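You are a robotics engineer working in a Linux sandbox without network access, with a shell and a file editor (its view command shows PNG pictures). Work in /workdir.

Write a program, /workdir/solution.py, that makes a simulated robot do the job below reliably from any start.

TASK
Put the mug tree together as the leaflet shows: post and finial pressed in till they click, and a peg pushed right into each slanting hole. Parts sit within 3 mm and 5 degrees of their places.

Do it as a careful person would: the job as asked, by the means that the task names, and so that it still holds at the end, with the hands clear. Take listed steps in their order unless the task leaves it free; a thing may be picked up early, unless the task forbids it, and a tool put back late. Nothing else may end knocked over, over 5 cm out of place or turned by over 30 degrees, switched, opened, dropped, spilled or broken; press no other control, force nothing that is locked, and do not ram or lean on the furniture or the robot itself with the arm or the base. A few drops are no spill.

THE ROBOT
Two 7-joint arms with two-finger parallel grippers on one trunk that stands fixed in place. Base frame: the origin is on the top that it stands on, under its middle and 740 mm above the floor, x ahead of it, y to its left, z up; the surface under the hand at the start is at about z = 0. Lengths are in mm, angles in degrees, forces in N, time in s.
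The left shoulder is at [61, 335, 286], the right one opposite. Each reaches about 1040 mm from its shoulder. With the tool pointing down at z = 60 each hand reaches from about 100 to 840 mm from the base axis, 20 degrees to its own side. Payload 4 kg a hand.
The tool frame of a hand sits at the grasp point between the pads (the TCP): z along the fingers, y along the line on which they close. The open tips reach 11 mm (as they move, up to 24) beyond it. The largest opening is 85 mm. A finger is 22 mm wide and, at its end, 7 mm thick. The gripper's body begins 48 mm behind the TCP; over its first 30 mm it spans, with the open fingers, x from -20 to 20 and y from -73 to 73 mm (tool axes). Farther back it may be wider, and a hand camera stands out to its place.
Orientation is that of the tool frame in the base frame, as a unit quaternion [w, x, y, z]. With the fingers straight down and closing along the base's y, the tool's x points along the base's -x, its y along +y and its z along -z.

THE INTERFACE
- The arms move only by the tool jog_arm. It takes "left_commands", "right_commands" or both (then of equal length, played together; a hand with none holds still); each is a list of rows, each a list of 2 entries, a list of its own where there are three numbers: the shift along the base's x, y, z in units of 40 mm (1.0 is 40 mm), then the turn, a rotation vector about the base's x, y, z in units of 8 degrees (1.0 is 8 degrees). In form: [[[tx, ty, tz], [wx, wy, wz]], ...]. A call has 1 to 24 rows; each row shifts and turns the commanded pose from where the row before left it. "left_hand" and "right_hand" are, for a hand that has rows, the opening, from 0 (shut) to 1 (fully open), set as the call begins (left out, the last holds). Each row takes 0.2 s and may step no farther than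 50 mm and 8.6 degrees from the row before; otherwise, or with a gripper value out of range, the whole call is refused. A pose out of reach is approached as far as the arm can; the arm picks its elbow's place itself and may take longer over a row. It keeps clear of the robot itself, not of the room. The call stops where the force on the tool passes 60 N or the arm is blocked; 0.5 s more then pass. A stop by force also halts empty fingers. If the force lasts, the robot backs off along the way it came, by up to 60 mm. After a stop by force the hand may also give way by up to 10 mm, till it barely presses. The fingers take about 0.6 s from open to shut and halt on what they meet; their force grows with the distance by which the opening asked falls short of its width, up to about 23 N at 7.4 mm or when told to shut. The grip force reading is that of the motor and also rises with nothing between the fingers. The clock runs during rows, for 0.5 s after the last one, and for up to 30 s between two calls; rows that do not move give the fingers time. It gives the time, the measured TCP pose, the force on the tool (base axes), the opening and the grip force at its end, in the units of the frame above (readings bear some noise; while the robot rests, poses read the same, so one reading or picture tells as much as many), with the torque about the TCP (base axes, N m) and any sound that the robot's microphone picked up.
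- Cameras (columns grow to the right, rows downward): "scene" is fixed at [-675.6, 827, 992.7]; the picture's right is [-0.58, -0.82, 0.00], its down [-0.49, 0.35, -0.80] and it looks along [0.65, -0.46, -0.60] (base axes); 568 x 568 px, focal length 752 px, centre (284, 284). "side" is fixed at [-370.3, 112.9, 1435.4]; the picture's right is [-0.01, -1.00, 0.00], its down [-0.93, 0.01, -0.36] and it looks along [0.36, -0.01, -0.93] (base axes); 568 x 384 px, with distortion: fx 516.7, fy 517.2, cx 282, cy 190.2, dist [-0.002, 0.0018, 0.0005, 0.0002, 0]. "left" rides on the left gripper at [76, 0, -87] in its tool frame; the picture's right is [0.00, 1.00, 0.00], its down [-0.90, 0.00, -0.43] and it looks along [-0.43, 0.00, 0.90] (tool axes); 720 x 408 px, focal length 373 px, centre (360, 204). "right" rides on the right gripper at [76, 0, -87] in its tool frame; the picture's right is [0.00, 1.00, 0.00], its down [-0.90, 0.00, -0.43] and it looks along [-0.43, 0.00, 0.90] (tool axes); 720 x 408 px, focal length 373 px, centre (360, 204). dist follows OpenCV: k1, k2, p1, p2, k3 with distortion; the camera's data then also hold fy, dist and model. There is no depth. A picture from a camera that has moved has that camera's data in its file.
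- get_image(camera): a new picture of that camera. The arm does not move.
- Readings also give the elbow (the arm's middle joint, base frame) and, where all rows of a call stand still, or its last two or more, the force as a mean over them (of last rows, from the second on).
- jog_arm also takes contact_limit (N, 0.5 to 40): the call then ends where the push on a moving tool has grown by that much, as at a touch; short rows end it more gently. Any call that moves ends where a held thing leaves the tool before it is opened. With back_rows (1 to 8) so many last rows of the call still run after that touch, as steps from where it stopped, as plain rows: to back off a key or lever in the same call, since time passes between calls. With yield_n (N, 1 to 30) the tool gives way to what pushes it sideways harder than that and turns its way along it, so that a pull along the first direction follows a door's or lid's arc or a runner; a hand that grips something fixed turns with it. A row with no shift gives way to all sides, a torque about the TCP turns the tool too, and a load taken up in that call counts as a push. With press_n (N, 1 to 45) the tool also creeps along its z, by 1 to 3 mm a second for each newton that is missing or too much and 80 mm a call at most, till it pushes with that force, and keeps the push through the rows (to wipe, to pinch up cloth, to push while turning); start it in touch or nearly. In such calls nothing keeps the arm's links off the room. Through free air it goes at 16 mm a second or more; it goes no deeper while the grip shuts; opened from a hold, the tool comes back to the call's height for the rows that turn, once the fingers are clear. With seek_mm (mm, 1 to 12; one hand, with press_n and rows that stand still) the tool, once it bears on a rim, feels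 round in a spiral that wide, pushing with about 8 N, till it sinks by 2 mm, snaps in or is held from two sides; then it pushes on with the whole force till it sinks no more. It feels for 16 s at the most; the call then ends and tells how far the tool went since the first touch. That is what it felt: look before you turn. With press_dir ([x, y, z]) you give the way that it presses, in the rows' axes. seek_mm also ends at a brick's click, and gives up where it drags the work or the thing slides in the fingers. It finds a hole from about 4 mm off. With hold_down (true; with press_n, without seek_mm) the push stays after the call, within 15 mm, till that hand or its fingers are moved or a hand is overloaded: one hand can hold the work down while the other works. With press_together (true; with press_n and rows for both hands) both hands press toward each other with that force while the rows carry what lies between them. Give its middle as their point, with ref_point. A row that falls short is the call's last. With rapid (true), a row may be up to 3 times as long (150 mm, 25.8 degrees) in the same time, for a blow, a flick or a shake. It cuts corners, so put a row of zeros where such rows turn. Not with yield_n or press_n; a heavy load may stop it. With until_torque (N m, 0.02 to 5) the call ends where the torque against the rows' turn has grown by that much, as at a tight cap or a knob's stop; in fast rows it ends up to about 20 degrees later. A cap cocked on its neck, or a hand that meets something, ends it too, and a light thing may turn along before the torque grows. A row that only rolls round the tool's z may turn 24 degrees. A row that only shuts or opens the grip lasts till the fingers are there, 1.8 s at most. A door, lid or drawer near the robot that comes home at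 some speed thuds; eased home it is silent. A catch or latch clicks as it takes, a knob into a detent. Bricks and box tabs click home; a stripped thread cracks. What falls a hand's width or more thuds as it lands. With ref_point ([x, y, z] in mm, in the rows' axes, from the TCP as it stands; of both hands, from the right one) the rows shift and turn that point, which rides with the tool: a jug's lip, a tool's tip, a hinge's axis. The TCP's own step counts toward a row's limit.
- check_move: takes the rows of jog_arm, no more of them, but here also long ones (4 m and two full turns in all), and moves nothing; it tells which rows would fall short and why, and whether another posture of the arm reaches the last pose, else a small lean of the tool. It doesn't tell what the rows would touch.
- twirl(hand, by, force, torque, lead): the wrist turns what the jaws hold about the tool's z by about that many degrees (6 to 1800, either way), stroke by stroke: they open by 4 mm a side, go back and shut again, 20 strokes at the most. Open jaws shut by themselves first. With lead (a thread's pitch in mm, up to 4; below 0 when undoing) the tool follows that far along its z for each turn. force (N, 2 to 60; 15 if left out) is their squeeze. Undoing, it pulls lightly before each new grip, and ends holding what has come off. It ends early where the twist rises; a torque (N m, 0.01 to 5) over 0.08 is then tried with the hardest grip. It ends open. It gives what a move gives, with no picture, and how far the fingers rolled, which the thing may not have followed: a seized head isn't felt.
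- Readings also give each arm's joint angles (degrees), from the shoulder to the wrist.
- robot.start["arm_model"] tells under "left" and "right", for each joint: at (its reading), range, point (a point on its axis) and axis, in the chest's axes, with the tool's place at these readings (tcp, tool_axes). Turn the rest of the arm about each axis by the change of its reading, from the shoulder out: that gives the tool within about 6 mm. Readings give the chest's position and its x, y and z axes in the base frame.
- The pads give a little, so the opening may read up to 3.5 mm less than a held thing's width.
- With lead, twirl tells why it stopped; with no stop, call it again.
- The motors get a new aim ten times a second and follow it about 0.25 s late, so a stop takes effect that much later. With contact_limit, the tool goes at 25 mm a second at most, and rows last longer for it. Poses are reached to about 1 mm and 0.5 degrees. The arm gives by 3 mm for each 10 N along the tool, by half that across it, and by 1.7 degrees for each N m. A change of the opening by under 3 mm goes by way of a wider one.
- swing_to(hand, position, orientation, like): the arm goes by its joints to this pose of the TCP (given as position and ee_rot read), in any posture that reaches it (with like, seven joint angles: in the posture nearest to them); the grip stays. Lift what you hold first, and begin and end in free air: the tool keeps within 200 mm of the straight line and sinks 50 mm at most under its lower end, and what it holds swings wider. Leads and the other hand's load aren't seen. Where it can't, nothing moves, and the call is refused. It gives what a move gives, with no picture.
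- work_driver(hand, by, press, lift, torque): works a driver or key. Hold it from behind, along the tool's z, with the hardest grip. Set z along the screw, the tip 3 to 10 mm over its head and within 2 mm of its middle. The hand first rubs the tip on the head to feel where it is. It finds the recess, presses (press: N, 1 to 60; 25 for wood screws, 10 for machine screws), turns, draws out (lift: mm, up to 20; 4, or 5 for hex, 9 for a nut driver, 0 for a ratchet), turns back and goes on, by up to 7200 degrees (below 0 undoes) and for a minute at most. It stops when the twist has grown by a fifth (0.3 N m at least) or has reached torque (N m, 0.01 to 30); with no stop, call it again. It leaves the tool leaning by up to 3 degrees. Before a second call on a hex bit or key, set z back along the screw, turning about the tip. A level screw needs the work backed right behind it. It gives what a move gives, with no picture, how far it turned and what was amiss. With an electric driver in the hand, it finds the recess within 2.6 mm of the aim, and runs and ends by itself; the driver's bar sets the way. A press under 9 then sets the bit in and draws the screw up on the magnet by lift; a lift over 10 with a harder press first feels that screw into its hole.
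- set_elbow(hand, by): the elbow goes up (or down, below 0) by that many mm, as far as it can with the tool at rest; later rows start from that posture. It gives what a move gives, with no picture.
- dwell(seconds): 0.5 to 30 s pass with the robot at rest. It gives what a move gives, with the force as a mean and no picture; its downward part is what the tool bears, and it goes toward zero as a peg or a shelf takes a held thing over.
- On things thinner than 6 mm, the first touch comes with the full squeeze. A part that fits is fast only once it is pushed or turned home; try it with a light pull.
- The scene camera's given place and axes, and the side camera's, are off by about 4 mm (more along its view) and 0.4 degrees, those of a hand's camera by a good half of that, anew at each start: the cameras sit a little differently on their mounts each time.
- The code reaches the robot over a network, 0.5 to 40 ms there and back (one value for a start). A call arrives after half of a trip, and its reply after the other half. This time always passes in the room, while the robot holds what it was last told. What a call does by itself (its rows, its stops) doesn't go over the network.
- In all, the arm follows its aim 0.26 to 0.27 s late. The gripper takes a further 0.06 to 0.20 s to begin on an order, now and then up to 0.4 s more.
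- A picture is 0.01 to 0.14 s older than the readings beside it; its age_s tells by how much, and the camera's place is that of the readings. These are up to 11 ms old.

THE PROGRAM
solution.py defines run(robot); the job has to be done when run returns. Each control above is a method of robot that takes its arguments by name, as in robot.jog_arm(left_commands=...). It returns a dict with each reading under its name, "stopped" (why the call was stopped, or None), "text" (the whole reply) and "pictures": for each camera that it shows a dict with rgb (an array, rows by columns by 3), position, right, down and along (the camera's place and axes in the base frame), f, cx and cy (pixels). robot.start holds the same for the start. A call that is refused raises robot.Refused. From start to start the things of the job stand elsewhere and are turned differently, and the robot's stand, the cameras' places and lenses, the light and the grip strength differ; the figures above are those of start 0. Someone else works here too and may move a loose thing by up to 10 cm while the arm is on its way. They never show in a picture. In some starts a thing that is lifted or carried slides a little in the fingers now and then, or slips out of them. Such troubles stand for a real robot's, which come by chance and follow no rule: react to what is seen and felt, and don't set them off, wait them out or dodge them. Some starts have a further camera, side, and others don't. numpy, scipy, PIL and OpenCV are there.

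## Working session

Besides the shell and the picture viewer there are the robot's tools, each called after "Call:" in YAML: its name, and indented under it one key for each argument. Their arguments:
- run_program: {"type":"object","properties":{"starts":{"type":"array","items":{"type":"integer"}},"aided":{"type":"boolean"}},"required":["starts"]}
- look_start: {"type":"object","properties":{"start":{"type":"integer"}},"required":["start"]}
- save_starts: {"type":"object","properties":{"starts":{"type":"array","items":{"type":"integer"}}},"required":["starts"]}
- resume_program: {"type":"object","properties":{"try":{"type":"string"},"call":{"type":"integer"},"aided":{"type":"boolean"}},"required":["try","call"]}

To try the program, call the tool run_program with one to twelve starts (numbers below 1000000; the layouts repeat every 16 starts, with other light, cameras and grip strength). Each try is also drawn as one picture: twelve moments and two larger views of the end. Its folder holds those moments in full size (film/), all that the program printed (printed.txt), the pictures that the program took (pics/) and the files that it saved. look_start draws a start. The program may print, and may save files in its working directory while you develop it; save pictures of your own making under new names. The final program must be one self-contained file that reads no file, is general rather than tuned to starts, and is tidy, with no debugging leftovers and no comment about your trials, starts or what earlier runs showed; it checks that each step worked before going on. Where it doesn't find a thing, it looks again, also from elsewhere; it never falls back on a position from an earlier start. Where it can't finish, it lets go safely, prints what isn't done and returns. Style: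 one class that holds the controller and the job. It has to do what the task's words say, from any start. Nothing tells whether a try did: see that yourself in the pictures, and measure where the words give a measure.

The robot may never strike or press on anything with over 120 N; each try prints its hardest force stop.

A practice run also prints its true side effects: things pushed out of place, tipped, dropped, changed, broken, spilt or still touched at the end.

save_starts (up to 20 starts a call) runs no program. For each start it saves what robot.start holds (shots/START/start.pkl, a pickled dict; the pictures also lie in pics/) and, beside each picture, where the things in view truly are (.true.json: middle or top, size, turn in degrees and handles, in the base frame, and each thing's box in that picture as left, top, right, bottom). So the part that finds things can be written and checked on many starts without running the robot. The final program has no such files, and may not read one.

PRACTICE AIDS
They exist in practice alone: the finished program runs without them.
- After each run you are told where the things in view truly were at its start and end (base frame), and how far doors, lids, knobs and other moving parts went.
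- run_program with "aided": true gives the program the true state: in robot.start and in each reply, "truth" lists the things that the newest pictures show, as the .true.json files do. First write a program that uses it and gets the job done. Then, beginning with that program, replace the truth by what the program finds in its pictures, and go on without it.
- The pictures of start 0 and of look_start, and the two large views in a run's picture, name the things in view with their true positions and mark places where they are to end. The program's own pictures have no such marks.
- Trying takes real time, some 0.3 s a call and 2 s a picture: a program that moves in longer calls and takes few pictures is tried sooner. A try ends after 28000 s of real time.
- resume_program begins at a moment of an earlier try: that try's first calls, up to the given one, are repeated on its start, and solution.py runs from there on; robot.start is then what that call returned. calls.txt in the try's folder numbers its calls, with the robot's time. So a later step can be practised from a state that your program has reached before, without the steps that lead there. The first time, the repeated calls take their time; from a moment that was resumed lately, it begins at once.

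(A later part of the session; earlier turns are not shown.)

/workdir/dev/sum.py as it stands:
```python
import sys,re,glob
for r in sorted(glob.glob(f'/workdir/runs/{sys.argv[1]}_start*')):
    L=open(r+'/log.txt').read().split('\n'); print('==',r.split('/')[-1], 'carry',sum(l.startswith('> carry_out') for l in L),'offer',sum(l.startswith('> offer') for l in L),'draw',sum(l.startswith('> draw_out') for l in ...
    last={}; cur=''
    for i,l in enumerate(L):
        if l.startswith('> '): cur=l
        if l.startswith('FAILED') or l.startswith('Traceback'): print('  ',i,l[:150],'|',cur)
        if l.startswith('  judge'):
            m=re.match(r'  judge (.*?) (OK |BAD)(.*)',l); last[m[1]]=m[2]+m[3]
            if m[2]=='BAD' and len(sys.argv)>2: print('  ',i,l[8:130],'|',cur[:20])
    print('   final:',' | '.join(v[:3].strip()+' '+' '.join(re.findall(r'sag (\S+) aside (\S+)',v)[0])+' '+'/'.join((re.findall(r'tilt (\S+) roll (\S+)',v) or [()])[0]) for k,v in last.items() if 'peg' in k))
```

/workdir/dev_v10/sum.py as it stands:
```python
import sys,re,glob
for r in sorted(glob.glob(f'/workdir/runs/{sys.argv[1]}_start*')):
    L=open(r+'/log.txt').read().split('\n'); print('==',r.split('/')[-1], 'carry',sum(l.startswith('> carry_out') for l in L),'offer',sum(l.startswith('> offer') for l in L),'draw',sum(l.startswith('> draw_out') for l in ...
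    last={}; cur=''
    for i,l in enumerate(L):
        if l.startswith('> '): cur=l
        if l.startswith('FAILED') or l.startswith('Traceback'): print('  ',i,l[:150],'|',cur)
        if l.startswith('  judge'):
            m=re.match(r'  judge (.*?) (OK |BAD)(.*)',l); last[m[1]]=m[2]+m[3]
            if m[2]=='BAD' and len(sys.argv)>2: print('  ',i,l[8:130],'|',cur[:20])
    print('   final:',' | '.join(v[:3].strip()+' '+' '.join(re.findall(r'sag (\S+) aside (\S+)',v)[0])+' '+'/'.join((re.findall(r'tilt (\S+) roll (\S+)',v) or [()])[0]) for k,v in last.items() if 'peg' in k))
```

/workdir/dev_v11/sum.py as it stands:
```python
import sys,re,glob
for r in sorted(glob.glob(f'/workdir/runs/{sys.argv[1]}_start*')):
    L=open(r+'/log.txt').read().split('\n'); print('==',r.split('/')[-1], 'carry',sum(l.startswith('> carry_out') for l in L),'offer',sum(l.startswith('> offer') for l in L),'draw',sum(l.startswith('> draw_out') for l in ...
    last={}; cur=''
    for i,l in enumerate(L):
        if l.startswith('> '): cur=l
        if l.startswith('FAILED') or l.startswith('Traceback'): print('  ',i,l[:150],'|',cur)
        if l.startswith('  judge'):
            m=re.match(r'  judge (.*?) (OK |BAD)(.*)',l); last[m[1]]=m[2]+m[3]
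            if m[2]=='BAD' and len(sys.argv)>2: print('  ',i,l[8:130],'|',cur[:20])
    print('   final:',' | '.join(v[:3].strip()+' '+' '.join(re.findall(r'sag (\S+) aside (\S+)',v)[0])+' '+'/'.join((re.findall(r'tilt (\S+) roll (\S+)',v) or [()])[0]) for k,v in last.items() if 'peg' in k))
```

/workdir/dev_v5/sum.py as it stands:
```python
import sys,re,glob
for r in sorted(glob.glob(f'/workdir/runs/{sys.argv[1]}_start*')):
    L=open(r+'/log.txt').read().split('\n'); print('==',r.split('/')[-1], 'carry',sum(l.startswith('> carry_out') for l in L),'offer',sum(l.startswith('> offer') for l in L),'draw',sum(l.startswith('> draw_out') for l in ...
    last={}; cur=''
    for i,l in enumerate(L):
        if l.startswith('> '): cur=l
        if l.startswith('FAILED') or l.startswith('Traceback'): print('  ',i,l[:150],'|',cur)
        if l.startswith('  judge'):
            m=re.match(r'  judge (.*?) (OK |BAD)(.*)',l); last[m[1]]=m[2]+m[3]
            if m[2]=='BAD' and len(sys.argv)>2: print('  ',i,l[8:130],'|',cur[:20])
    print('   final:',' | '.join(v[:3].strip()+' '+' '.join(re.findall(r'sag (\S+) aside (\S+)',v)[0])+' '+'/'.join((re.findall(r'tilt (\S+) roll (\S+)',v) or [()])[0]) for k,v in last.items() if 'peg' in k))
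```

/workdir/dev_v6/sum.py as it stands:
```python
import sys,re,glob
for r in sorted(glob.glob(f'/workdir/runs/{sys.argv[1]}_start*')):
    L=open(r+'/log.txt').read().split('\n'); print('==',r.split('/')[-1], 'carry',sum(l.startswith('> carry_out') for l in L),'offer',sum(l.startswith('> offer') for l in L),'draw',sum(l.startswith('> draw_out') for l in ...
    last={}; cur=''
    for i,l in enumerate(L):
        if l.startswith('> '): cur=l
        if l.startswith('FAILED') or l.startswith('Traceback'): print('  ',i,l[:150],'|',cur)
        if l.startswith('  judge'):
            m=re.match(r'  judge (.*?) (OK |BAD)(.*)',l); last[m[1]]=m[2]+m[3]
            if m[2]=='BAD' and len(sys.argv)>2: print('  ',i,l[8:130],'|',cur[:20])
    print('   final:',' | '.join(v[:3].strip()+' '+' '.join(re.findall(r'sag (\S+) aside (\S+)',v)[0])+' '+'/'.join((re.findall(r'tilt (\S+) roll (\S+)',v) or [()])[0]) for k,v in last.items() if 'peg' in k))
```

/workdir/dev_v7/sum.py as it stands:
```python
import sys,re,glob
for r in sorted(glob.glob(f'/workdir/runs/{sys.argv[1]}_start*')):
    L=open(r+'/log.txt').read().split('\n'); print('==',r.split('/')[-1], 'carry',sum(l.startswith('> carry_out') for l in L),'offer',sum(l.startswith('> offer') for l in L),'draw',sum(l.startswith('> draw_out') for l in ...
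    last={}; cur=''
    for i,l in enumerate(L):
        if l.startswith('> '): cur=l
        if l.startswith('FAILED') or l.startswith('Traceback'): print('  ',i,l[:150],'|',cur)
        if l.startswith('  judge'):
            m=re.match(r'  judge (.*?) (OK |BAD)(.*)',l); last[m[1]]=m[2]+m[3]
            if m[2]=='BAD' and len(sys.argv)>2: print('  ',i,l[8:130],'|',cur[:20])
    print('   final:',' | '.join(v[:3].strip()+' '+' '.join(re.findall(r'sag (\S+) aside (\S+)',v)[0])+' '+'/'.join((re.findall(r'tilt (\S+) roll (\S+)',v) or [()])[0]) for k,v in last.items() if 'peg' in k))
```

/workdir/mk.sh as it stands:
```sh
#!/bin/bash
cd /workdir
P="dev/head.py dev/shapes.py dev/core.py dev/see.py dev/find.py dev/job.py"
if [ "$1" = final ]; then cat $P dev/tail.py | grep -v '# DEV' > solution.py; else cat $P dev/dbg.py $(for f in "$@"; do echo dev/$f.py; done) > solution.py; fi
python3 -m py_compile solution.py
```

View /workdir/v/a.jpg

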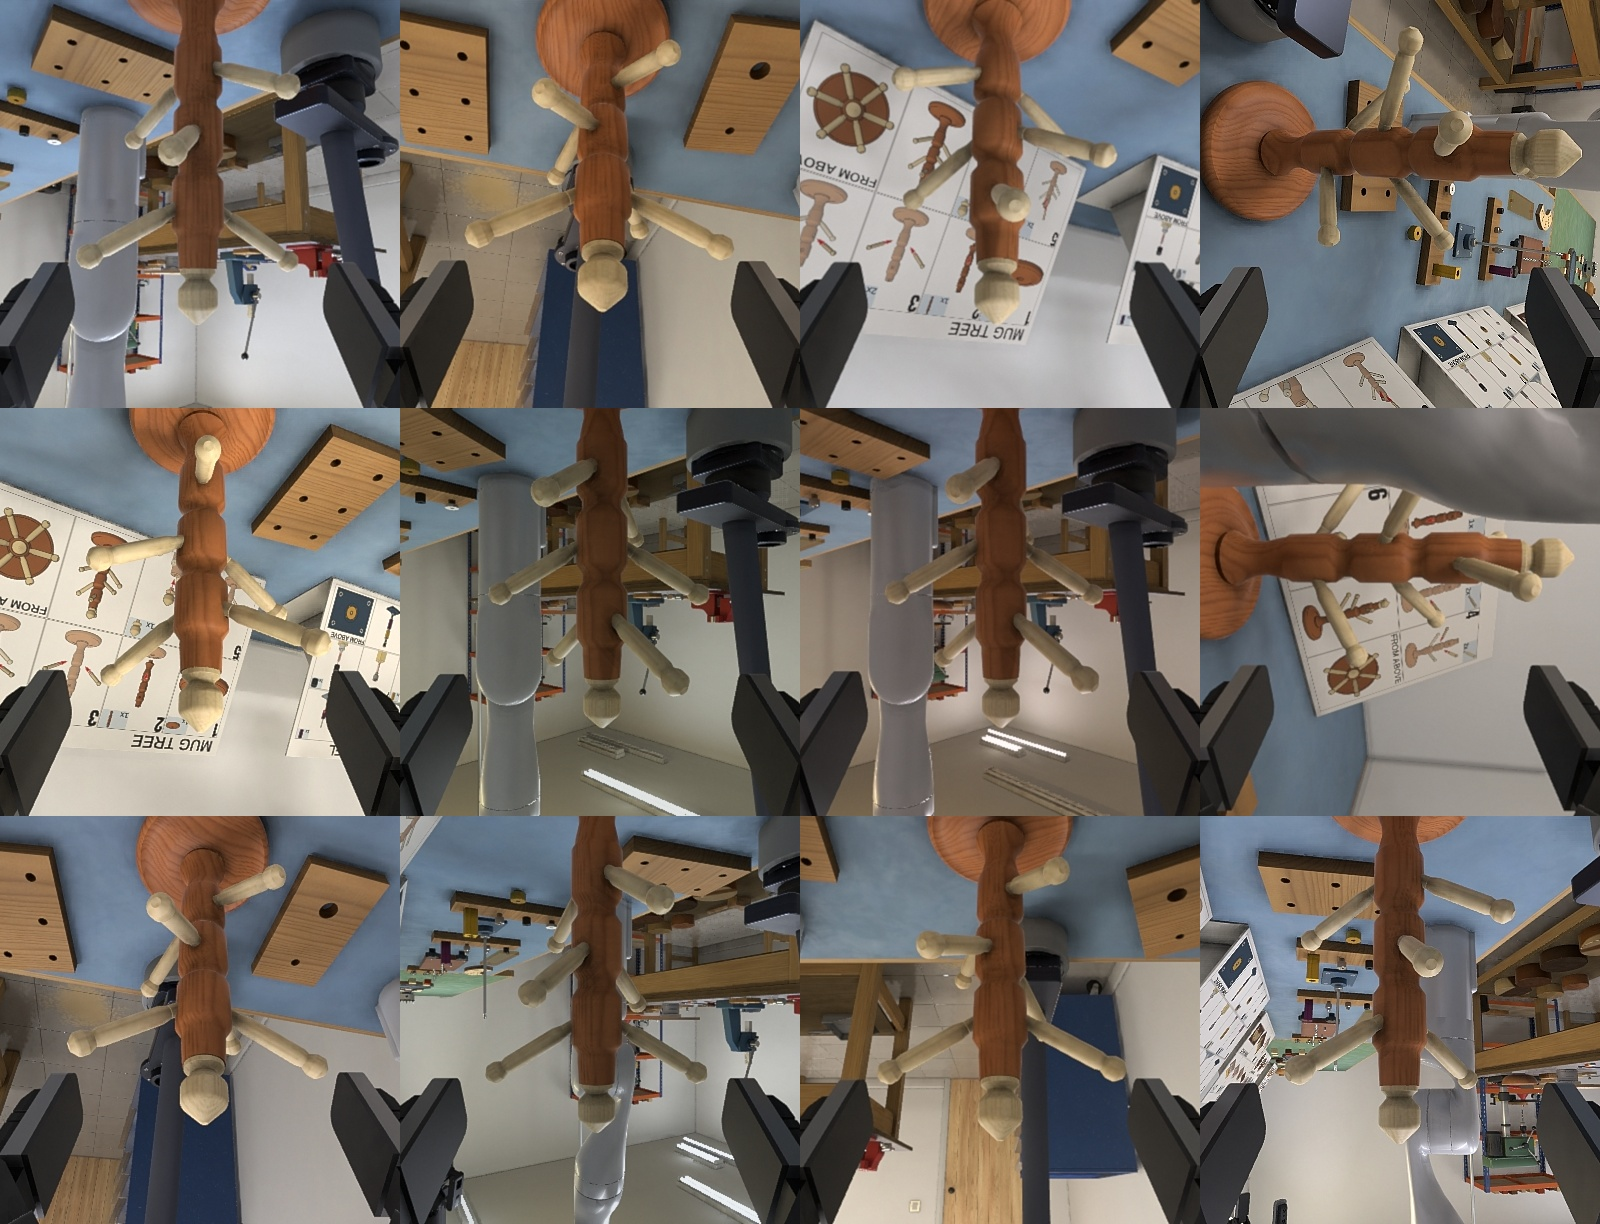

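```bash
cd /workdir; ./mk.sh ck
```

```text
(no output)
```

Call:
run_program:
  starts: [20004,20005,20006,20007,20009,20015,20016,20017,20018,20019,20027,20030]

```text
start 20004: the program ran to its end; ended at 642 s after 388 calls; force stops 0; side effects: none; picture: runs/047_start20004/film.png
truly, at the start (base frame, mm): mug tree foot middle [189.0, 7.0, 11.0], turned 172.0 degrees; maple peg middle [124.0, 214.0, 45.0], turned -101.0 degrees; maple peg middle [113.0, 161.0, 45.0], turned -101.0 degrees; maple peg middle [178.0, 203.0, 45.0], turned -101.0 degrees; maple peg middle [167.0, 150.0, 45.0], turned -101.0 degrees; maple peg middle [232.0, 192.0, 45.0], turned -101.0 degrees; maple peg middle [221.0, 139.0, 45.0], turned -101.0 degrees; mug tree post middle [263.0, -209.0, 120.0], turned 148.0 degrees; maple finial middle [68.0, -145.0, 32.0], turned -113.0 degrees; leaflet middle [470.0, 116.0, 133.0], turned -83.0 degrees; yellow pen blank middle [255.0, 420.0, 40.0], turned -90.0 degrees; dowel board middle [172.0, 176.0, 9.0], turned -101.0 degrees; end bushing middle [207.0, 420.0, 27.0], turned -90.0 degrees; knurled mandrel nut middle [198.0, 345.0, 8.0], turned -90.0 degrees; post board middle [109.0, -163.0, 9.0], turned -113.0 degrees; leaflet middle [447.0, 570.0, 133.0], turned -90.0 degrees
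truly, at the end (base frame, mm): mug tree foot middle [190.0, 9.0, 11.0], turned 172.0 degrees; maple peg middle [179.0, 51.0, 219.0], turned -148.0 degrees; maple peg middle [200.0, -32.0, 219.0], turned 151.0 degrees; maple peg middle [158.0, -20.0, 165.0], turned -31.0 degrees; maple peg middle [221.0, 39.0, 165.0], turned 150.0 degrees; maple peg middle [149.0, 22.0, 111.0], turned -65.0 degrees; maple peg middle [231.0, -3.0, 111.0], turned 165.0 degrees; mug tree post middle [190.0, 9.0, 126.0], turned 164.0 degrees; maple finial middle [190.0, 9.0, 260.0], turned -145.0 degrees; leaflet middle [447.0, 570.0, 133.0], turned -90.0 degrees; yellow pen blank middle [255.0, 420.0, 40.0], turned -90.0 degrees; end bushing middle [207.0, 420.0, 27.0], turned -90.0 degrees; black spacer middle [159.0, 420.0, 25.0], turned -90.0 degrees; right peg board middle [183.0, 420.0, 20.0], turned -90.0 degrees
The mug tree is put together.

start 20005: the program ran to its end; ended at 672 s after 395 calls; force stops 0; side effects: none; picture: runs/047_start20005/film.png
truly, at the start (base frame, mm): mug tree foot middle [245.0, 37.0, 11.0], turned 96.0 degrees; maple peg middle [-3.0, 163.0, 45.0], turned -81.0 degrees; maple peg middle [5.0, 109.0, 45.0], turned -81.0 degrees; maple peg middle [51.0, 171.0, 45.0], turned -81.0 degrees; maple peg middle [60.0, 118.0, 45.0], turned -81.0 degrees; maple peg middle [106.0, 179.0, 45.0], turned -81.0 degrees; maple peg middle [114.0, 126.0, 45.0], turned -81.0 degrees; mug tree post middle [159.0, 18.0, 20.0], turned 0.0 degrees; maple finial middle [194.0, -158.0, 32.0], turned -80.0 degrees; leaflet middle [457.0, 58.0, 133.0], turned -93.0 degrees; leaflet middle [447.0, 570.0, 133.0], turned -90.0 degrees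; post board middle [238.0, -149.0, 9.0], turned -80.0 degrees; yellow pen blank middle [255.0, 420.0, 40.0], turned -90.0 degrees; end bushing middle [207.0, 420.0, 27.0], turned -90.0 degrees; right peg board middle [183.0, 420.0, 20.0], turned -90.0 degrees; knurled mandrel nut middle [198.0, 345.0, 8.0], turned -90.0 degrees
truly, at the end (base frame, mm): mug tree foot middle [244.0, 36.0, 11.0], turned 96.0 degrees; maple peg middle [235.0, -6.0, 219.0], turned -12.0 degrees; maple peg middle [276.0, 7.0, 111.0], turned 48.0 degrees; maple peg middle [204.0, 23.0, 165.0], turned -73.0 degrees; maple peg middle [213.0, 65.0, 111.0], turned -133.0 degrees; maple peg middle [285.0, 49.0, 165.0], turned -165.0 degrees; maple peg middle [253.0, 78.0, 219.0], turned -175.0 degrees; mug tree post middle [244.0, 36.0, 126.0], turned -42.0 degrees; maple finial middle [244.0, 36.0, 260.0], turned -167.0 degrees; leaflet middle [447.0, 570.0, 133.0], turned -90.0 degrees; yellow pen blank middle [255.0, 420.0, 40.0], turned -90.0 degrees; end bushing middle [207.0, 420.0, 27.0], turned -90.0 degrees; purple pen blank middle [255.0, 720.0, 44.0], turned -90.0 degrees; black spacer middle [159.0, 420.0, 25.0], turned -90.0 degrees
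The mug tree is put together.

start 20006: the program ran to its end; ended at 799 s after 467 calls; force stops 0; side effects: none; picture: runs/047_start20006/film.png
truly, at the start (base frame, mm): mug tree foot middle [162.0, 46.0, 11.0], turned -166.0 degrees; maple peg middle [158.0, 252.0, 45.0], turned -90.0 degrees; maple peg middle [158.0, 198.0, 45.0], turned -90.0 degrees; maple peg middle [213.0, 252.0, 45.0], turned -90.0 degrees; maple peg middle [213.0, 198.0, 45.0], turned -90.0 degrees; maple peg middle [268.0, 252.0, 45.0], turned -90.0 degrees; maple peg middle [268.0, 198.0, 45.0], turned -90.0 degrees; mug tree post middle [133.0, -224.0, 120.0], turned -23.0 degrees; maple finial middle [0.0, -238.0, 24.0], turned 141.0 degrees; leaflet middle [447.0, 570.0, 133.0], turned -90.0 degrees; leaflet middle [465.0, 43.0, 133.0], turned -86.0 degrees; yellow pen blank middle [255.0, 420.0, 40.0], turned -90.0 degrees; purple pen blank middle [255.0, 720.0, 44.0], turned -90.0 degrees; end bushing middle [207.0, 420.0, 27.0], turned -90.0 degrees; right peg board middle [183.0, 420.0, 20.0], turned -90.0 degrees; black spacer middle [159.0, 420.0, 25.0], turned -90.0 degrees
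truly, at the end (base frame, mm): mug tree foot middle [162.0, 45.0, 11.0], turned -146.0 degrees; maple peg middle [153.0, 86.0, 219.0], turned -150.0 degrees; maple peg middle [171.0, 3.0, 219.0], turned -31.0 degrees; maple peg middle [131.0, 16.0, 165.0], turned -47.0 degrees; maple peg middle [122.0, 58.0, 111.0], turned 72.0 degrees; maple peg middle [194.0, 73.0, 165.0], turned 173.0 degrees; maple peg middle [203.0, 32.0, 111.0], turned 72.0 degrees; mug tree post middle [162.0, 45.0, 126.0], turned 162.0 degrees; maple finial middle [162.0, 45.0, 260.0], turned 108.0 degrees; leaflet middle [447.0, 570.0, 133.0], turned -90.0 degrees; yellow pen blank middle [255.0, 420.0, 40.0], turned -90.0 degrees; end bushing middle [207.0, 420.0, 27.0], turned -90.0 degrees; purple pen blank middle [255.0, 720.0, 44.0], turned -90.0 degrees; black spacer middle [159.0, 420.0, 25.0], turned -90.0 degrees
Looking again, since the tree is not where it was.
The mug tree is put together.

start 20007: the program ran to its end; ended at 648 s after 398 calls; force stops 0; side effects: none; picture: runs/047_start20007/film.png
truly, at the start (base frame, mm): mug tree foot middle [223.0, 22.0, 11.0], turned 92.0 degrees; maple peg middle [143.0, 245.0, 45.0], turned -107.0 degrees; maple peg middle [127.0, 193.0, 45.0], turned -107.0 degrees; maple peg middle [195.0, 230.0, 45.0], turned -107.0 degrees; maple peg middle [180.0, 178.0, 45.0], turned -107.0 degrees; maple peg middle [248.0, 214.0, 45.0], turned -107.0 degrees; maple peg middle [233.0, 162.0, 45.0], turned -107.0 degrees; mug tree post middle [239.0, -106.0, 120.0], turned -92.0 degrees; maple finial middle [181.0, -219.0, 24.0], turned 99.0 degrees; leaflet middle [472.0, -40.0, 133.0], turned -81.0 degrees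; yellow pen blank middle [255.0, 420.0, 40.0], turned -90.0 degrees; leaflet middle [447.0, 570.0, 133.0], turned -90.0 degrees; end bushing middle [207.0, 420.0, 27.0], turned -90.0 degrees; knurled mandrel nut middle [198.0, 345.0, 8.0], turned -90.0 degrees; right peg board middle [183.0, 420.0, 20.0], turned -90.0 degrees; black spacer middle [159.0, 420.0, 25.0], turned -90.0 degrees
truly, at the end (base frame, mm): mug tree foot middle [224.0, 22.0, 11.0], turned 92.0 degrees; maple peg middle [253.0, -9.0, 165.0], turned -154.0 degrees; maple peg middle [265.0, 32.0, 219.0], turned 13.0 degrees; maple peg middle [182.0, 12.0, 219.0], turned -78.0 degrees; maple peg middle [195.0, 53.0, 165.0], turned 3.0 degrees; maple peg middle [212.0, -19.0, 111.0], turned -16.0 degrees; maple peg middle [235.0, 63.0, 111.0], turned -154.0 degrees; mug tree post middle [224.0, 22.0, 126.0], turned -106.0 degrees; maple finial middle [224.0, 22.0, 260.0], turned -22.0 degrees; leaflet middle [447.0, 570.0, 133.0], turned -90.0 degrees; yellow pen blank middle [255.0, 420.0, 40.0], turned -90.0 degrees; end bushing middle [207.0, 420.0, 27.0], turned -90.0 degrees; black spacer middle [159.0, 420.0, 25.0], turned -90.0 degrees; purple pen blank middle [255.0, 720.0, 44.0], turned -90.0 degrees
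The mug tree is put together.

start 20009: the program ran to its end; ended at 866 s after 499 calls; force stops 0; side effects: none; picture: runs/047_start20009/film.png
truly, at the start (base frame, mm): mug tree foot middle [128.0, 35.0, 11.0], turned -91.0 degrees; maple peg middle [12.0, 218.0, 45.0], turned -86.0 degrees; maple peg middle [14.0, 164.0, 45.0], turned -92.0 degrees; maple peg middle [67.0, 220.0, 45.0], turned -83.0 degrees; maple peg middle [69.0, 166.0, 45.0], turned -94.0 degrees; maple peg middle [122.0, 222.0, 45.0], turned -102.0 degrees; maple peg middle [124.0, 168.0, 45.0], turned -89.0 degrees; mug tree post middle [273.0, 66.0, 21.0], turned 2.0 degrees; maple finial middle [-1.0, -151.0, 24.0], turned 111.0 degrees; leaflet middle [391.0, 107.0, 133.0], turned -90.0 degrees; leaflet middle [447.0, 570.0, 133.0], turned -90.0 degrees; yellow pen blank middle [255.0, 420.0, 40.0], turned -90.0 degrees; end bushing middle [207.0, 420.0, 27.0], turned -90.0 degrees; right peg board middle [183.0, 420.0, 20.0], turned -90.0 degrees; black spacer middle [159.0, 420.0, 25.0], turned -90.0 degrees; purple pen blank middle [255.0, 720.0, 44.0], turned -90.0 degrees
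truly, at the end (base frame, mm): mug tree foot middle [171.0, 37.0, 11.0], turned -169.0 degrees; maple peg middle [179.0, -5.0, 219.0], turned 102.0 degrees; maple peg middle [211.0, 24.0, 111.0], turned 72.0 degrees; maple peg middle [162.0, 79.0, 219.0], turned -148.0 degrees; maple peg middle [131.0, 52.0, 111.0], turned -92.0 degrees; maple peg middle [138.0, 10.0, 165.0], turned -52.0 degrees; maple peg middle [203.0, 66.0, 165.0], turned 146.0 degrees; mug tree post middle [171.0, 37.0, 126.0], turned -19.0 degrees; maple finial middle [171.0, 37.0, 260.0], turned 137.0 degrees; yellow pen blank middle [255.0, 420.0, 40.0], turned -90.0 degrees; leaflet middle [447.0, 570.0, 133.0], turned -90.0 degrees; end bushing middle [207.0, 420.0, 27.0], turned -90.0 degrees; black spacer middle [159.0, 420.0, 25.0], turned -90.0 degrees; nylon washer middle [111.0, 420.0, 29.0], turned -90.0 degrees; right peg board middle [183.0, 420.0, 20.0], turned -90.0 degrees; purple pen blank middle [255.0, 720.0, 44.0], turned -90.0 degrees
The mug tree is put together.

start 20015: the program ran to its end; ended at 689 s after 400 calls; force stops 0; side effects: none; picture: runs/047_start20015/film.png
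truly, at the start (base frame, mm): mug tree foot middle [205.0, -441.0, 11.0], turned -22.0 degrees; maple peg middle [148.0, -241.0, 45.0], turned -78.0 degrees; maple peg middle [159.0, -293.0, 45.0], turned -78.0 degrees; maple peg middle [201.0, -229.0, 45.0], turned -78.0 degrees; maple peg middle [213.0, -282.0, 45.0], turned -78.0 degrees; maple peg middle [255.0, -218.0, 45.0], turned -78.0 degrees; maple peg middle [267.0, -270.0, 45.0], turned -78.0 degrees; mug tree post middle [214.0, -722.0, 120.0], turned 105.0 degrees; maple finial middle [114.0, -778.0, 24.0], turned -180.0 degrees; leaflet middle [449.0, -496.0, 133.0], turned -80.0 degrees; leaflet middle [447.0, 70.0, 133.0], turned -90.0 degrees; dowel board middle [207.0, -255.0, 9.0], turned -78.0 degrees; yellow pen blank middle [255.0, -80.0, 40.0], turned -90.0 degrees; post board middle [128.0, -630.0, 9.0], turned -90.0 degrees
truly, at the end (base frame, mm): mug tree foot middle [204.0, -441.0, 11.0], turned -91.0 degrees; maple peg middle [189.0, -401.0, 219.0], turned -115.0 degrees; maple peg middle [220.0, -481.0, 219.0], turned 5.0 degrees; maple peg middle [232.0, -408.0, 165.0], turned 156.0 degrees; maple peg middle [177.0, -474.0, 165.0], turned -40.0 degrees; maple peg middle [247.0, -447.0, 111.0], turned 65.0 degrees; maple peg middle [162.0, -434.0, 111.0], turned 123.0 degrees; mug tree post middle [204.0, -441.0, 126.0], turned -9.0 degrees; maple finial middle [204.0, -441.0, 260.0], turned -144.0 degrees; leaflet middle [447.0, 70.0, 133.0], turned -90.0 degrees; yellow pen blank middle [255.0, -80.0, 40.0], turned -90.0 degrees; black spacer middle [159.0, -80.0, 25.0], turned -90.0 degrees; right peg board middle [183.0, -80.0, 20.0], turned -90.0 degrees; post board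 middle [128.0, -630.0, 9.0], turned -90.0 degrees
The mug tree is put together.

start 20016: the program ran to its end; ended at 628 s after 385 calls; force stops 0; side effects: none; picture: runs/047_start20016/film.png
truly, at the start (base frame, mm): mug tree foot middle [175.0, 17.0, 11.0], turned 95.0 degrees; maple peg middle [3.0, 221.0, 45.0], turned -81.0 degrees; maple peg middle [11.0, 167.0, 45.0], turned -81.0 degrees; maple peg middle [57.0, 229.0, 45.0], turned -81.0 degrees; maple peg middle [65.0, 176.0, 45.0], turned -81.0 degrees; maple peg middle [111.0, 238.0, 45.0], turned -81.0 degrees; maple peg middle [120.0, 184.0, 45.0], turned -81.0 degrees; mug tree post middle [232.0, -262.0, 120.0], turned 161.0 degrees; maple finial middle [0.0, -144.0, 24.0], turned -46.0 degrees; leaflet middle [447.0, 570.0, 133.0], turned -90.0 degrees; leaflet middle [427.0, -17.0, 133.0], turned -83.0 degrees; purple pen blank middle [255.0, 720.0, 44.0], turned -90.0 degrees; yellow pen blank middle [255.0, 420.0, 40.0], turned -90.0 degrees; end bushing middle [207.0, 420.0, 27.0], turned -90.0 degrees; left peg board middle [183.0, 720.0, 20.0], turned -90.0 degrees; right peg board middle [183.0, 420.0, 20.0], turned -90.0 degrees
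truly, at the end (base frame, mm): mug tree foot middle [177.0, 16.0, 11.0], turned 95.0 degrees; maple peg middle [212.0, -8.0, 219.0], turned 71.0 degrees; maple peg middle [174.0, -26.0, 165.0], turned 38.0 degrees; maple peg middle [143.0, 42.0, 219.0], turned -86.0 degrees; maple peg middle [181.0, 59.0, 165.0], turned -169.0 degrees; maple peg middle [139.0, -2.0, 111.0], turned -48.0 degrees; maple peg middle [216.0, 35.0, 111.0], turned -155.0 degrees; mug tree post middle [177.0, 16.0, 126.0], turned -155.0 degrees; maple finial middle [177.0, 16.0, 260.0], turned -7.0 degrees; leaflet middle [447.0, 570.0, 133.0], turned -90.0 degrees; yellow pen blank middle [255.0, 420.0, 40.0], turned -90.0 degrees; end bushing middle [207.0, 420.0, 27.0], turned -90.0 degrees; black spacer middle [159.0, 420.0, 25.0], turned -90.0 degrees; right peg board middle [183.0, 420.0, 20.0], turned -90.0 degrees
The mug tree is put together.

start 20017: the program ran to its end; ended at 682 s after 413 calls; force stops 0; side effects: none; picture: runs/047_start20017/film.png
truly, at the start (base frame, mm): mug tree foot middle [238.0, 18.0, 11.0], turned 88.0 degrees; maple peg middle [-2.0, 160.0, 45.0], turned -80.0 degrees; maple peg middle [7.0, 107.0, 45.0], turned -80.0 degrees; maple peg middle [52.0, 170.0, 45.0], turned -80.0 degrees; maple peg middle [61.0, 117.0, 45.0], turned -80.0 degrees; maple peg middle [106.0, 179.0, 45.0], turned -80.0 degrees; maple peg middle [115.0, 126.0, 45.0], turned -80.0 degrees; mug tree post middle [249.0, -107.0, 120.0], turned 127.0 degrees; maple finial middle [17.0, -127.0, 32.0], turned -86.0 degrees; leaflet middle [447.0, 570.0, 133.0], turned -90.0 degrees; leaflet middle [446.0, -40.0, 133.0], turned -84.0 degrees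; yellow pen blank middle [255.0, 420.0, 40.0], turned -90.0 degrees; end bushing middle [207.0, 420.0, 27.0], turned -90.0 degrees; knurled mandrel nut middle [198.0, 345.0, 8.0], turned -90.0 degrees; right peg board middle [183.0, 420.0, 20.0], turned -90.0 degrees
truly, at the end (base frame, mm): mug tree foot middle [237.0, 19.0, 11.0], turned 68.0 degrees; maple peg middle [201.0, -4.0, 219.0], turned -40.0 degrees; maple peg middle [274.0, 42.0, 219.0], turned 105.0 degrees; maple peg middle [200.0, 39.0, 165.0], turned -75.0 degrees; maple peg middle [240.0, -23.0, 111.0], turned -14.0 degrees; maple peg middle [275.0, -1.0, 165.0], turned -77.0 degrees; maple peg middle [235.0, 62.0, 111.0], turned -136.0 degrees; mug tree post middle [237.0, 19.0, 126.0], turned 92.0 degrees; maple finial middle [237.0, 19.0, 260.0], turned -7.0 degrees; leaflet middle [447.0, 570.0, 133.0], turned -90.0 degrees; yellow pen blank middle [255.0, 420.0, 40.0], turned -90.0 degrees; end bushing middle [207.0, 420.0, 27.0], turned -90.0 degrees; black spacer middle [159.0, 420.0, 25.0], turned -90.0 degrees; purple pen blank middle [255.0, 720.0, 44.0], turned -90.0 degrees; right peg board middle [183.0, 420.0, 20.0], turned -90.0 degrees
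The mug tree is put together.

start 20018: the program ran to its end; ended at 657 s after 403 calls; force stops 0; side effects: none; picture: runs/047_start20018/film.png
truly, at the start (base frame, mm): mug tree foot middle [172.0, 40.0, 11.0], turned -71.0 degrees; maple peg middle [158.0, 284.0, 45.0], turned -98.0 degrees; maple peg middle [150.0, 230.0, 45.0], turned -98.0 degrees; maple peg middle [212.0, 276.0, 45.0], turned -98.0 degrees; maple peg middle [205.0, 223.0, 45.0], turned -98.0 degrees; maple peg middle [267.0, 268.0, 45.0], turned -98.0 degrees; maple peg middle [259.0, 215.0, 45.0], turned -98.0 degrees; mug tree post middle [269.0, -228.0, 120.0], turned -71.0 degrees; maple finial middle [33.0, -187.0, 32.0], turned -64.0 degrees; leaflet middle [447.0, 570.0, 133.0], turned -90.0 degrees; leaflet middle [491.0, 38.0, 133.0], turned -79.0 degrees; yellow pen blank middle [255.0, 420.0, 40.0], turned -90.0 degrees; purple pen blank middle [255.0, 720.0, 44.0], turned -90.0 degrees; end bushing middle [207.0, 420.0, 27.0], turned -90.0 degrees; right peg board middle [183.0, 420.0, 20.0], turned -90.0 degrees; black spacer middle [159.0, 420.0, 25.0], turned -90.0 degrees
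truly, at the end (base frame, mm): mug tree foot middle [173.0, 37.0, 11.0], turned -110.0 degrees; maple peg middle [134.0, 20.0, 219.0], turned -50.0 degrees; maple peg middle [208.0, 12.0, 165.0], turned -143.0 degrees; maple peg middle [212.0, 55.0, 219.0], turned 132.0 degrees; maple peg middle [178.0, 79.0, 111.0], turned -91.0 degrees; maple peg middle [139.0, 61.0, 165.0], turned -85.0 degrees; maple peg middle [169.0, -6.0, 111.0], turned 11.0 degrees; mug tree post middle [173.0, 37.0, 126.0], turned -96.0 degrees; maple finial middle [173.0, 37.0, 260.0], turned -25.0 degrees; leaflet middle [447.0, 570.0, 133.0], turned -90.0 degrees; yellow pen blank middle [255.0, 420.0, 40.0], turned -90.0 degrees; end bushing middle [207.0, 420.0, 27.0], turned -90.0 degrees; purple pen blank middle [255.0, 720.0, 44.0], turned -90.0 degrees; black spacer middle [159.0, 420.0, 25.0], turned -90.0 degrees
The mug tree is put together.

start 20019: the program ran to its end; ended at 750 s after 421 calls; force stops 0; side effects: none; picture: runs/047_start20019/film.png
truly, at the start (base frame, mm): mug tree foot middle [202.0, 56.0, 11.0], turned 14.0 degrees; maple peg middle [179.0, 243.0, 45.0], turned -84.0 degrees; maple peg middle [184.0, 189.0, 45.0], turned -84.0 degrees; maple peg middle [234.0, 249.0, 45.0], turned -84.0 degrees; maple peg middle [239.0, 195.0, 45.0], turned -84.0 degrees; maple peg middle [288.0, 254.0, 45.0], turned -84.0 degrees; maple peg middle [294.0, 201.0, 45.0], turned -84.0 degrees; mug tree post middle [350.0, 47.0, 20.0], turned 175.0 degrees; maple finial middle [123.0, -179.0, 32.0], turned -68.0 degrees; leaflet middle [447.0, 570.0, 133.0], turned -90.0 degrees; leaflet middle [471.0, 118.0, 133.0], turned -96.0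 degrees; yellow pen blank middle [255.0, 420.0, 40.0], turned -90.0 degrees; end bushing middle [207.0, 420.0, 27.0], turned -90.0 degrees; knurled mandrel nut middle [198.0, 345.0, 8.0], turned -90.0 degrees; right peg board middle [183.0, 420.0, 20.0], turned -90.0 degrees; black spacer middle [159.0, 420.0, 25.0], turned -90.0 degrees
truly, at the end (base frame, mm): mug tree foot middle [204.0, 55.0, 11.0], turned 14.0 degrees; maple peg middle [166.0, 37.0, 219.0], turned -81.0 degrees; maple peg middle [243.0, 73.0, 219.0], turned 115.0 degrees; maple peg middle [169.0, 80.0, 165.0], turned -82.0 degrees; maple peg middle [239.0, 30.0, 165.0], turned 72.0 degrees; maple peg middle [201.0, 13.0, 111.0], turned 13.0 degrees; maple peg middle [208.0, 98.0, 111.0], turned -47.0 degrees; mug tree post middle [204.0, 55.0, 126.0], turned -95.0 degrees; maple finial middle [204.0, 55.0, 260.0], turned -59.0 degrees; leaflet middle [447.0, 570.0, 133.0], turned -90.0 degrees; yellow pen blank middle [255.0, 420.0, 40.0], turned -90.0 degrees; end bushing middle [207.0, 420.0, 27.0], turned -90.0 degrees; purple pen blank middle [255.0, 720.0, 44.0], turned -90.0 degrees
The mug tree is put together.

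start 20027: the program ran to its end; ended at 650 s after 389 calls; force stops 0; side effects: none; picture: runs/047_start20027/film.png
truly, at the start (base frame, mm): mug tree foot middle [144.0, 45.0, 11.0], turned 95.0 degrees; maple peg middle [42.0, 227.0, 45.0], turned -83.0 degrees; maple peg middle [48.0, 174.0, 45.0], turned -83.0 degrees; maple peg middle [96.0, 234.0, 45.0], turned -83.0 degrees; maple peg middle [103.0, 180.0, 45.0], turned -83.0 degrees; maple peg middle [151.0, 240.0, 45.0], turned -83.0 degrees; maple peg middle [157.0, 186.0, 45.0], turned -83.0 degrees; mug tree post middle [278.0, -48.0, 120.0], turned 140.0 degrees; maple finial middle [59.0, -107.0, 32.0], turned -87.0 degrees; leaflet middle [447.0, 570.0, 133.0], turned -90.0 degrees; leaflet middle [472.0, 75.0, 133.0], turned -84.0 degrees; yellow pen blank middle [255.0, 420.0, 40.0], turned -90.0 degrees; end bushing middle [207.0, 420.0, 27.0], turned -90.0 degrees; purple pen blank middle [255.0, 720.0, 44.0], turned -90.0 degrees; right peg board middle [183.0, 420.0, 20.0], turned -90.0 degrees; black spacer middle [159.0, 420.0, 25.0], turned -90.0 degrees
truly, at the end (base frame, mm): mug tree foot middle [143.0, 44.0, 11.0], turned 93.0 degrees; maple peg middle [146.0, 1.0, 219.0], turned 91.0 degrees; maple peg middle [140.0, 87.0, 219.0], turned -135.0 degrees; maple peg middle [107.0, 21.0, 165.0], turned -59.0 degrees; maple peg middle [105.0, 63.0, 111.0], turned -75.0 degrees; maple peg middle [179.0, 67.0, 165.0], turned 138.0 degrees; maple peg middle [182.0, 25.0, 111.0], turned 63.0 degrees; mug tree post middle [143.0, 44.0, 126.0], turned 153.0 degrees; maple finial middle [143.0, 44.0, 260.0], turned -39.0 degrees; leaflet middle [447.0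, 570.0, 133.0], turned -90.0 degrees; yellow pen blank middle [255.0, 420.0, 40.0], turned -90.0 degrees; end bushing middle [207.0, 420.0, 27.0], turned -90.0 degrees; purple pen blank middle [255.0, 720.0, 44.0], turned -90.0 degrees; black spacer middle [159.0, 420.0, 25.0], turned -90.0 degrees
The mug tree is put together.

start 20030: the program ran to its end; ended at 635 s after 395 calls; force stops 0; side effects: none; picture: runs/047_start20030/film.png
truly, at the start (base frame, mm): mug tree foot middle [158.0, 12.0, 11.0], turned 73.0 degrees; maple peg middle [136.0, 263.0, 45.0], turned -94.0 degrees; maple peg middle [132.0, 209.0, 45.0], turned -94.0 degrees; maple peg middle [191.0, 259.0, 45.0], turned -94.0 degrees; maple peg middle [187.0, 205.0, 45.0], turned -94.0 degrees; maple peg middle [245.0, 255.0, 45.0], turned -94.0 degrees; maple peg middle [241.0, 201.0, 45.0], turned -94.0 degrees; mug tree post middle [183.0, -170.0, 122.0], turned -93.0 degrees; maple finial middle [103.0, -166.0, 32.0], turned -93.0 degrees; leaflet middle [442.0, 64.0, 133.0], turned -94.0 degrees; leaflet middle [397.0, 570.0, 133.0], turned -90.0 degrees; yellow pen blank middle [205.0, 420.0, 40.0], turned -90.0 degrees; dowel board middle [189.0, 232.0, 9.0], turned -94.0 degrees; post board middle [148.0, -168.0, 9.0], turned -93.0 degrees
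truly, at the end (base frame, mm): mug tree foot middle [160.0, 11.0, 11.0], turned 153.0 degrees; maple peg middle [159.0, 54.0, 219.0], turned -135.0 degrees; maple peg middle [161.0, -32.0, 219.0], turned 0.0 degrees; maple peg middle [197.0, 33.0, 165.0], turned 137.0 degrees; maple peg middle [123.0, -11.0, 165.0], turned -43.0 degrees; maple peg middle [197.0, -9.0, 111.0], turned 45.0 degrees; maple peg middle [122.0, 32.0, 111.0], turned -76.0 degrees; mug tree post middle [160.0, 11.0, 126.0], turned -28.0 degrees; maple finial middle [160.0, 11.0, 260.0], turned -77.0 degrees; leaflet middle [397.0, 570.0, 133.0], turned -90.0 degrees; yellow pen blank middle [205.0, 420.0, 40.0], turned -90.0 degrees
The mug tree is put together.
```

```bash
cd /workdir; cp final_v11.py solution.py; python3 dev/sum.py 047 v | cut -c1-200
```

```text
== 047_start20004 carry 8 offer 8 draw 0 survey 1 inspect 3 [' 692.2748773097992 45.217298986 []']
   final: OK 3.24 -0.33  | OK 3.57 +0.01  | OK 3.60 +0.18  | OK 3.62 +0.58  | OK 3.34 -1.62  | OK 3.48 -0.09 
== 047_start20005 carry 8 offer 8 draw 0 survey 1 inspect 3 [' 685.2015612125397 40.448879654 []']
   final: OK 3.51 -0.14  | OK 3.34 +0.08  | OK 3.53 -0.15  | OK 3.18 +0.11  | OK 3.36 -0.81  | OK 3.40 -0.02 
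== 047_start20006 carry 9 offer 9 draw 1 survey 2 inspect 4 [' 811.3109695911407 54.960604097 []']
   107 FAILED offer the tree is not where it was | > offer left post call 78 t=146.8
   final: OK 3.29 +0.12  | OK 3.70 +1.04  | OK 4.00 -0.42  | OK 3.56 +0.47  | OK 3.44 -0.08  | OK 3.43 +0.23 
== 047_start20007 carry 8 offer 9 draw 1 survey 1 inspect 3 [' 698.180059671402 44.621082433 []']
   final: OK 3.45 -1.05  | OK 3.69 +0.09  | OK 3.55 -0.24  | OK 3.23 +0.39  | OK 3.69 -0.27  | OK 3.43 +0.17 
== 047_start20009 carry 11 offer 8 draw 0 survey 1 inspect 5 [' 880.9856057167053 54.548254437 []']
   346 middle peg 2 BAD [0.6 0.1 0.6] sag 4.53 aside +0.22  | > slide right middle
   506 lower peg 1 BAD [ 0.3 -0.1  0.5] sag 4.53 aside -0.74  | > inspect call 369 t
   507 lower peg 2 BAD [ 0.3 -0.1  0.5] sag 4.65 aside -1.23  | > inspect call 369 t
   final: OK 3.13 -1.01  | OK 3.36 +0.12  | OK 3.61 -0.76  | OK 3.32 +1.33  | OK 3.64 -0.77  | OK 3.42 -0.32 
== 047_start20015 carry 8 offer 8 draw 0 survey 1 inspect 4 [' 744.2762761116028 43.540648604 []']
   final: OK 3.38 -0.51  | OK 3.33 +0.09  | OK 3.56 +1.15  | OK 3.47 +0.70  | OK 3.50 -0.87  | OK 3.35 -1.20 
== 047_start20016 carry 8 offer 8 draw 0 survey 1 inspect 3 [' 661.816903591156 41.9309647 []']
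   final: OK 3.41 -0.29  | OK 3.40 -0.37  | OK 3.57 +0.34  | OK 3.72 -0.22  | OK 3.57 +1.67  | OK 3.33 +0.00 
== 047_start20017 carry 8 offer 8 draw 0 survey 1 inspect 4 [' 703.3230197429657 46.018956876 []']
   final: OK 3.45 -0.93  | OK 3.43 -0.40  | OK 3.35 +0.56  | OK 3.19 -0.37  | OK 3.32 +0.97  | OK 3.26 -0.25 
== 047_start20018 carry 8 offer 8 draw 0 survey 1 inspect 4 [' 683.8311302661896 50.7729034 []']
   final: OK 3.74 -0.20  | OK 3.75 +0.44  | OK 3.37 +0.01  | OK 3.25 -0.18  | OK 3.79 -1.25  | OK 2.94 +0.62 
== 047_start20019 carry 8 offer 8 draw 0 survey 1 inspect 3 [' 753.3022146224976 45.828031153 []']
   final: OK 3.46 +1.21  | OK 3.48 -0.92  | OK 3.42 +0.00  | OK 3.33 +0.17  | OK 3.48 -0.53  | OK 3.38 +0.43 
== 047_start20027 carry 8 offer 8 draw 0 survey 1 inspect 3 [' 685.3126931190491 41.007226854 []']
   final: OK 3.52 -0.23  | OK 3.55 -0.40  | OK 3.59 +0.60  | OK 3.53 +0.50  | OK 3.25 -0.77  | OK 3.42 -0.82 
== 047_start20030 carry 8 offer 8 draw 0 survey 1 inspect 4 [' 664.392853975296 43.677335696 []']
   final: OK 3.75 -0.35  | OK 3.53 -0.06  | OK 3.47 +0.34  | OK 3.38 +0.41  | OK 3.46 -0.39  | OK 3.40 -1.68 
```

```bash
cd /workdir; sed -n 1,125p runs/047_start20006/log.txt | grep -v ' swing \|look over\|stand aside' | cut -c1-230; n=$(sed -n 1,108p runs/047_start20006/log.txt | grep -o '^  fit[0-9]*' | tail -1 | tr -dc 0-9); cp runs/047_start20006/fit$(printf %03d $n).jpg v/a.jpg
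```

```text
    1 jog_a l t=1.2 [438.4, 557.8, 400.1] F [-0.5, 0.8, -0.4] o 85.3 q [-8, 19, 36, 69, -11, 95, -139]  
    2 jog_a r t=2.1 [374.2, 16.5, 400.3] F [-0.2, 0.7, -0.1] o 85.3 q [48, 22, 0, 62, 0, 96, 132]  
> survey call 2 t=2.1
  fit1 [6, 10, 14] foot [161.9  46.4  -0.2] el 89.9 az -110.2 yaw -0.0 share 0.91/740 d [-3.12  1.39 -0.24  0.05 -0.02 -0.  ] None
  cand post [(0.53, [128.0, -244.0, 2.0], 1.0), (0.28, [154.0, -157.0, 13.0], 0.1), (0.27, [80.0, -410.0, 32.0], 0.0), (0.25, [84.0, -370.0, 20.0], -0.0), (0.23, [153.0, -142.0, 37.0], -0.0)]
  cand peg [(1.19, [268.0, 199.0, 0.0], 1.0), (1.18, [213.0, 199.0, 0.0], 1.0), (1.08, [268.0, 253.0, 0.0], 1.0), (1.04, [213.0, 253.0, 1.0], 1.0), (1.0, [158.0, 199.0, 0.0], 1.0), (0.97, [158.0, 253.0, 0.0], 1.0), (0.47, [-63.0, 
  cand finial [(1.34, [-0.0, -238.0, 1.0], 1.0), (1.31, [1.0, -237.0, 4.0], 1.0), (0.88, [-15.0, -256.0, 24.0], 0.1), (0.85, [15.0, -217.0, 27.0], 0.1), (0.82, [-23.0, -255.0, 17.0], 0.1), (0.74, [14.0, -224.0, 21.0], -0.0)]
  fit2 [6, 10, 14] foot [162.   46.4  -0.2] el 89.9 az -117.6 yaw 0.0 share 0.92/1348 d [-3.03  1.36 -0.25  0.07 -0.03  0.  ] None
  cand post [(1.0, [133.0, -223.0, 1.0], 1.0), (0.34, [60.0, -410.0, 50.0], -0.1), (0.3, [166.0, -159.0, 14.0], 0.1), (0.26, [166.0, -164.0, -3.0], 0.3), (0.25, [63.0, -355.0, 45.0], -0.1)]
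< survey cpu 14.3
> carry_out post call 66 t=123.2
> fetch post call 66 t=123.2
    67 jog_a l left_hand=0.68 t=129.8 [239.8, 526.7, 429.7] F [-0.6, 0.9, 0.5] o 58.5 q [-49, -6, 0, 90, 0, 97, -42]  
  best left take the post [2.44 2.44 2.63] 3 3
  fit3 [71] post [ 133.5 -222.4    0.8] el 89.6 az -108.6 yaw 60.0 share 0.75/224 d [ 1.34  1.63 -0.25 -0.45  0.33  0.01] None
    72 jog_a l left_hand=0.68 t=138.4 [146.8, -200.3, 247.3] F [0.8, -0.5, 0.3] o 58.5 q [66, 22, -2, 98, -32, 45, -107]  
    73 jog_a l contact_limit=8.00 t=141.1 [132.8, -223.9, 198.7] F [0.0, 0.8, 0.8] o 58.5 q [68, 28, -3, 99, -34, 38, -106]  
    74 jog_a l left_hand=0.00 t=142.8 [133.2, -223.4, 198.6] F [0.1, 0.2, -0.3] o 37.4 q [68, 28, -3, 99, -35, 38, -106]  
    75 jog_a l t=144.4 [132.9, -224.4, 223.6] F [0.5, -0.4, -1.8] o 37.4 q [69, 26, -2, 97, -33, 42, -109]  
    76 jog_a l t=145.7 [132.9, -225.2, 269.3] F [-0.2, -0.8, -1.3] o 37.4 q [70, 23, 0, 92, -30, 48, -114]  
  fit4 [78] post [ 133.6 -223.5   72. ] el 89.3 az -107.1 yaw 60.3 share 0.55/185 d [-1.73  0.29 -0.98 -0.09 -0.06  0.04] None
  fit5 [78] post [ 133.6 -223.6   72.2] el 89.3 az -109.0 yaw 59.0 share 0.51/184 d [ 0.27  0.34 -0.11 -0.16 -0.15  0.08] None
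  fit6 [78] post [ 133.6 -223.5   72.1] el 89.3 az -108.6 yaw 60.8 share 0.53/184 d [ 0.18  0.58 -0.21  0.03 -0.39 -0.04] None
  fit7 [78] post [ 132.6 -225.2   68.2] el 89.7 az -93.1 yaw 60.2 share 0.52/184 d [-2.56  0.18 -3.95 -0.26 -0.42  0.14] None
  fit8 [78] post [ 133.8 -223.3   72.8] el 89.4 az -103.0 yaw 60.9 share 0.51/185 d [ 3.06 -0.05  4.68 -0.38 -2.48  0.22] None
  fit9 [78] post [ 130.2 -228.5   61. ] el 89.0 az 39.9 yaw 57.9 share 0.32/204 d [-1.   -0.12 -4.66 -0.2   0.32  0.12] None
  fit10 [78] post [ 134.7 -222.7   80.3] el 88.7 az -127.0 yaw 59.3 share 0.40/189 d [-0.13  0.36  5.16 -0.63 -1.59  0.35] None
  fit11 [78] post [ 131.8 -226.2   53.7] el 89.7 az 0.1 yaw 58.7 share 0.26/234 d [  1.92  -0.34   5.25  -1.03 -14.67   0.61] None
  fit12 [78] post [ 133.6 -223.5   42.2] el 89.3 az -105.8 yaw 60.9 share 0.28/227 d [ 0.67 -0.06 -2.45 -0.22 -2.86  0.13] None
> offer left post call 78 t=146.8
  best left put in the post [1.24 1.28 1.34] 11 12
  best right watch from the side [1.82 1.86 1.98] 200 1776
  fit13 [82, 86] post [161.4  45.   46.3] el 89.6 az 63.5 yaw 14.4 share 0.65/392 d [ 1.48 -0.21  1.96 -0.95  1.03  0.56] None
  fit13 [82, 86] foot [163.5  45.4  -0. ] el 90.0 az -18.2 yaw -0.0 share 0.26/92 d [ 1.57 -0.93 -0.04  0.01  0.02 -0.03] None
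  fit14 [82, 86] post [161.2  45.1  46. ] el 89.5 az 42.4 yaw 16.5 share 0.65/390 d [-3.54 -0.48  3.31 -2.48  2.29  1.48] None
  fit14 [82, 86] foot [163.6  45.5  -0. ] el 90.0 az -43.6 yaw -0.0 share 0.28/95 d [ 1.6  -0.9  -0.04  0.01  0.01 -0.02] None
  fit15 [82, 86] post [161.4  45.1  46. ] el 89.6 az 84.7 yaw 14.0 share 0.65/386 d [ 3.    0.79  0.35 -0.4  -0.64  0.19] None
  fit15 [82, 86] foot [163.4  45.6  -0. ] el 90.0 az -32.4 yaw -0.0 share 0.27/95 d [ 1.39 -0.71 -0.03  0.01  0.01 -0.03] None
  fit16 [82, 86] post [161.4  45.   45.9] el 89.6 az 83.4 yaw 15.4 share 0.65/388 d [ 1.15  0.53 -1.59  0.11  0.4  -0.08] None
  fit16 [82, 86] foot [163.4  45.6  -0. ] el 90.0 az -37.6 yaw -0.0 share 0.27/95 d [ 1.42 -0.76 -0.04  0.01  0.01 -0.03] None
  fit17 [82, 86] post [160.   45.1  61. ] el 88.4 az 14.1 yaw 11.2 share 0.30/369 d [-0.78  0.35  0.93 -0.06  1.1   0.02] None
  fit17 [82, 86] foot [163.7  45.4  -0.1] el 89.9 az -51.3 yaw -0.0 share 0.30/96 d [ 1.7  -0.93 -0.12  0.05  0.04 -0.03] None
  fit18 [82, 86] post [161.4  45.   45.8] el 89.6 az 77.5 yaw 16.5 share 0.65/385 d [-1.93  0.15 -5.63  0.28 -1.03 -0.17] None
  fit18 [82, 86] foot [163.4  45.6  -0.1] el 90.0 az -36.0 yaw -0.0 share 0.28/95 d [ 1.42 -0.8  -0.05  0.    0.01 -0.02] None
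  fit19 [82, 86] post [159.9  45.5  60.5] el 88.6 az 14.3 yaw 14.7 share 0.29/364 d [-1.73  0.94  1.8   2.17 -0.14 -1.29] None
  fit19 [82, 86] foot [163.4  45.7  -0.1] el 90.0 az -2.3 yaw -0.0 share 0.28/94 d [ 1.44 -0.61 -0.06  0.    0.01 -0.01] None
  fit20 [82, 86] post [161.1  45.1  45.9] el 89.5 az 36.3 yaw 15.8 share 0.64/394 d [-2.44 -0.26 -7.28  1.31 -1.54 -0.75] None
  fit20 [82, 86] foot [163.5  45.4  -0.1] el 90.0 az -27.7 yaw -0.0 share 0.26/94 d [ 1.56 -1.01 -0.12  0.02  0.03 -0.02] None
  fit21 [82, 86] post [153.4  44.6  20.9] el 86.7 az 9.7 yaw 15.4 share 0.19/457 d [ 0.08  0.71 -0.23  0.53 -0.72 -0.32] None
  fit21 [82, 86] foot [163.5  45.7  -0.1] el 90.0 az -18.7 yaw -0.0 share 0.26/95 d [ 1.56 -0.67 -0.07  0.01  0.03 -0.03] None
FAILED offer the tree is not where it was
> draw_out left post call 86 t=162.6
    87 jog_a l t=164.4 [162.2, 46.5, 253.6] F [-0.2, -0.3, -0.7] o 37.4 q [43, 12, 0, 112, -26, 74, -47]  
< carry_out cpu 2.5
> survey call 92 t=179.4
```

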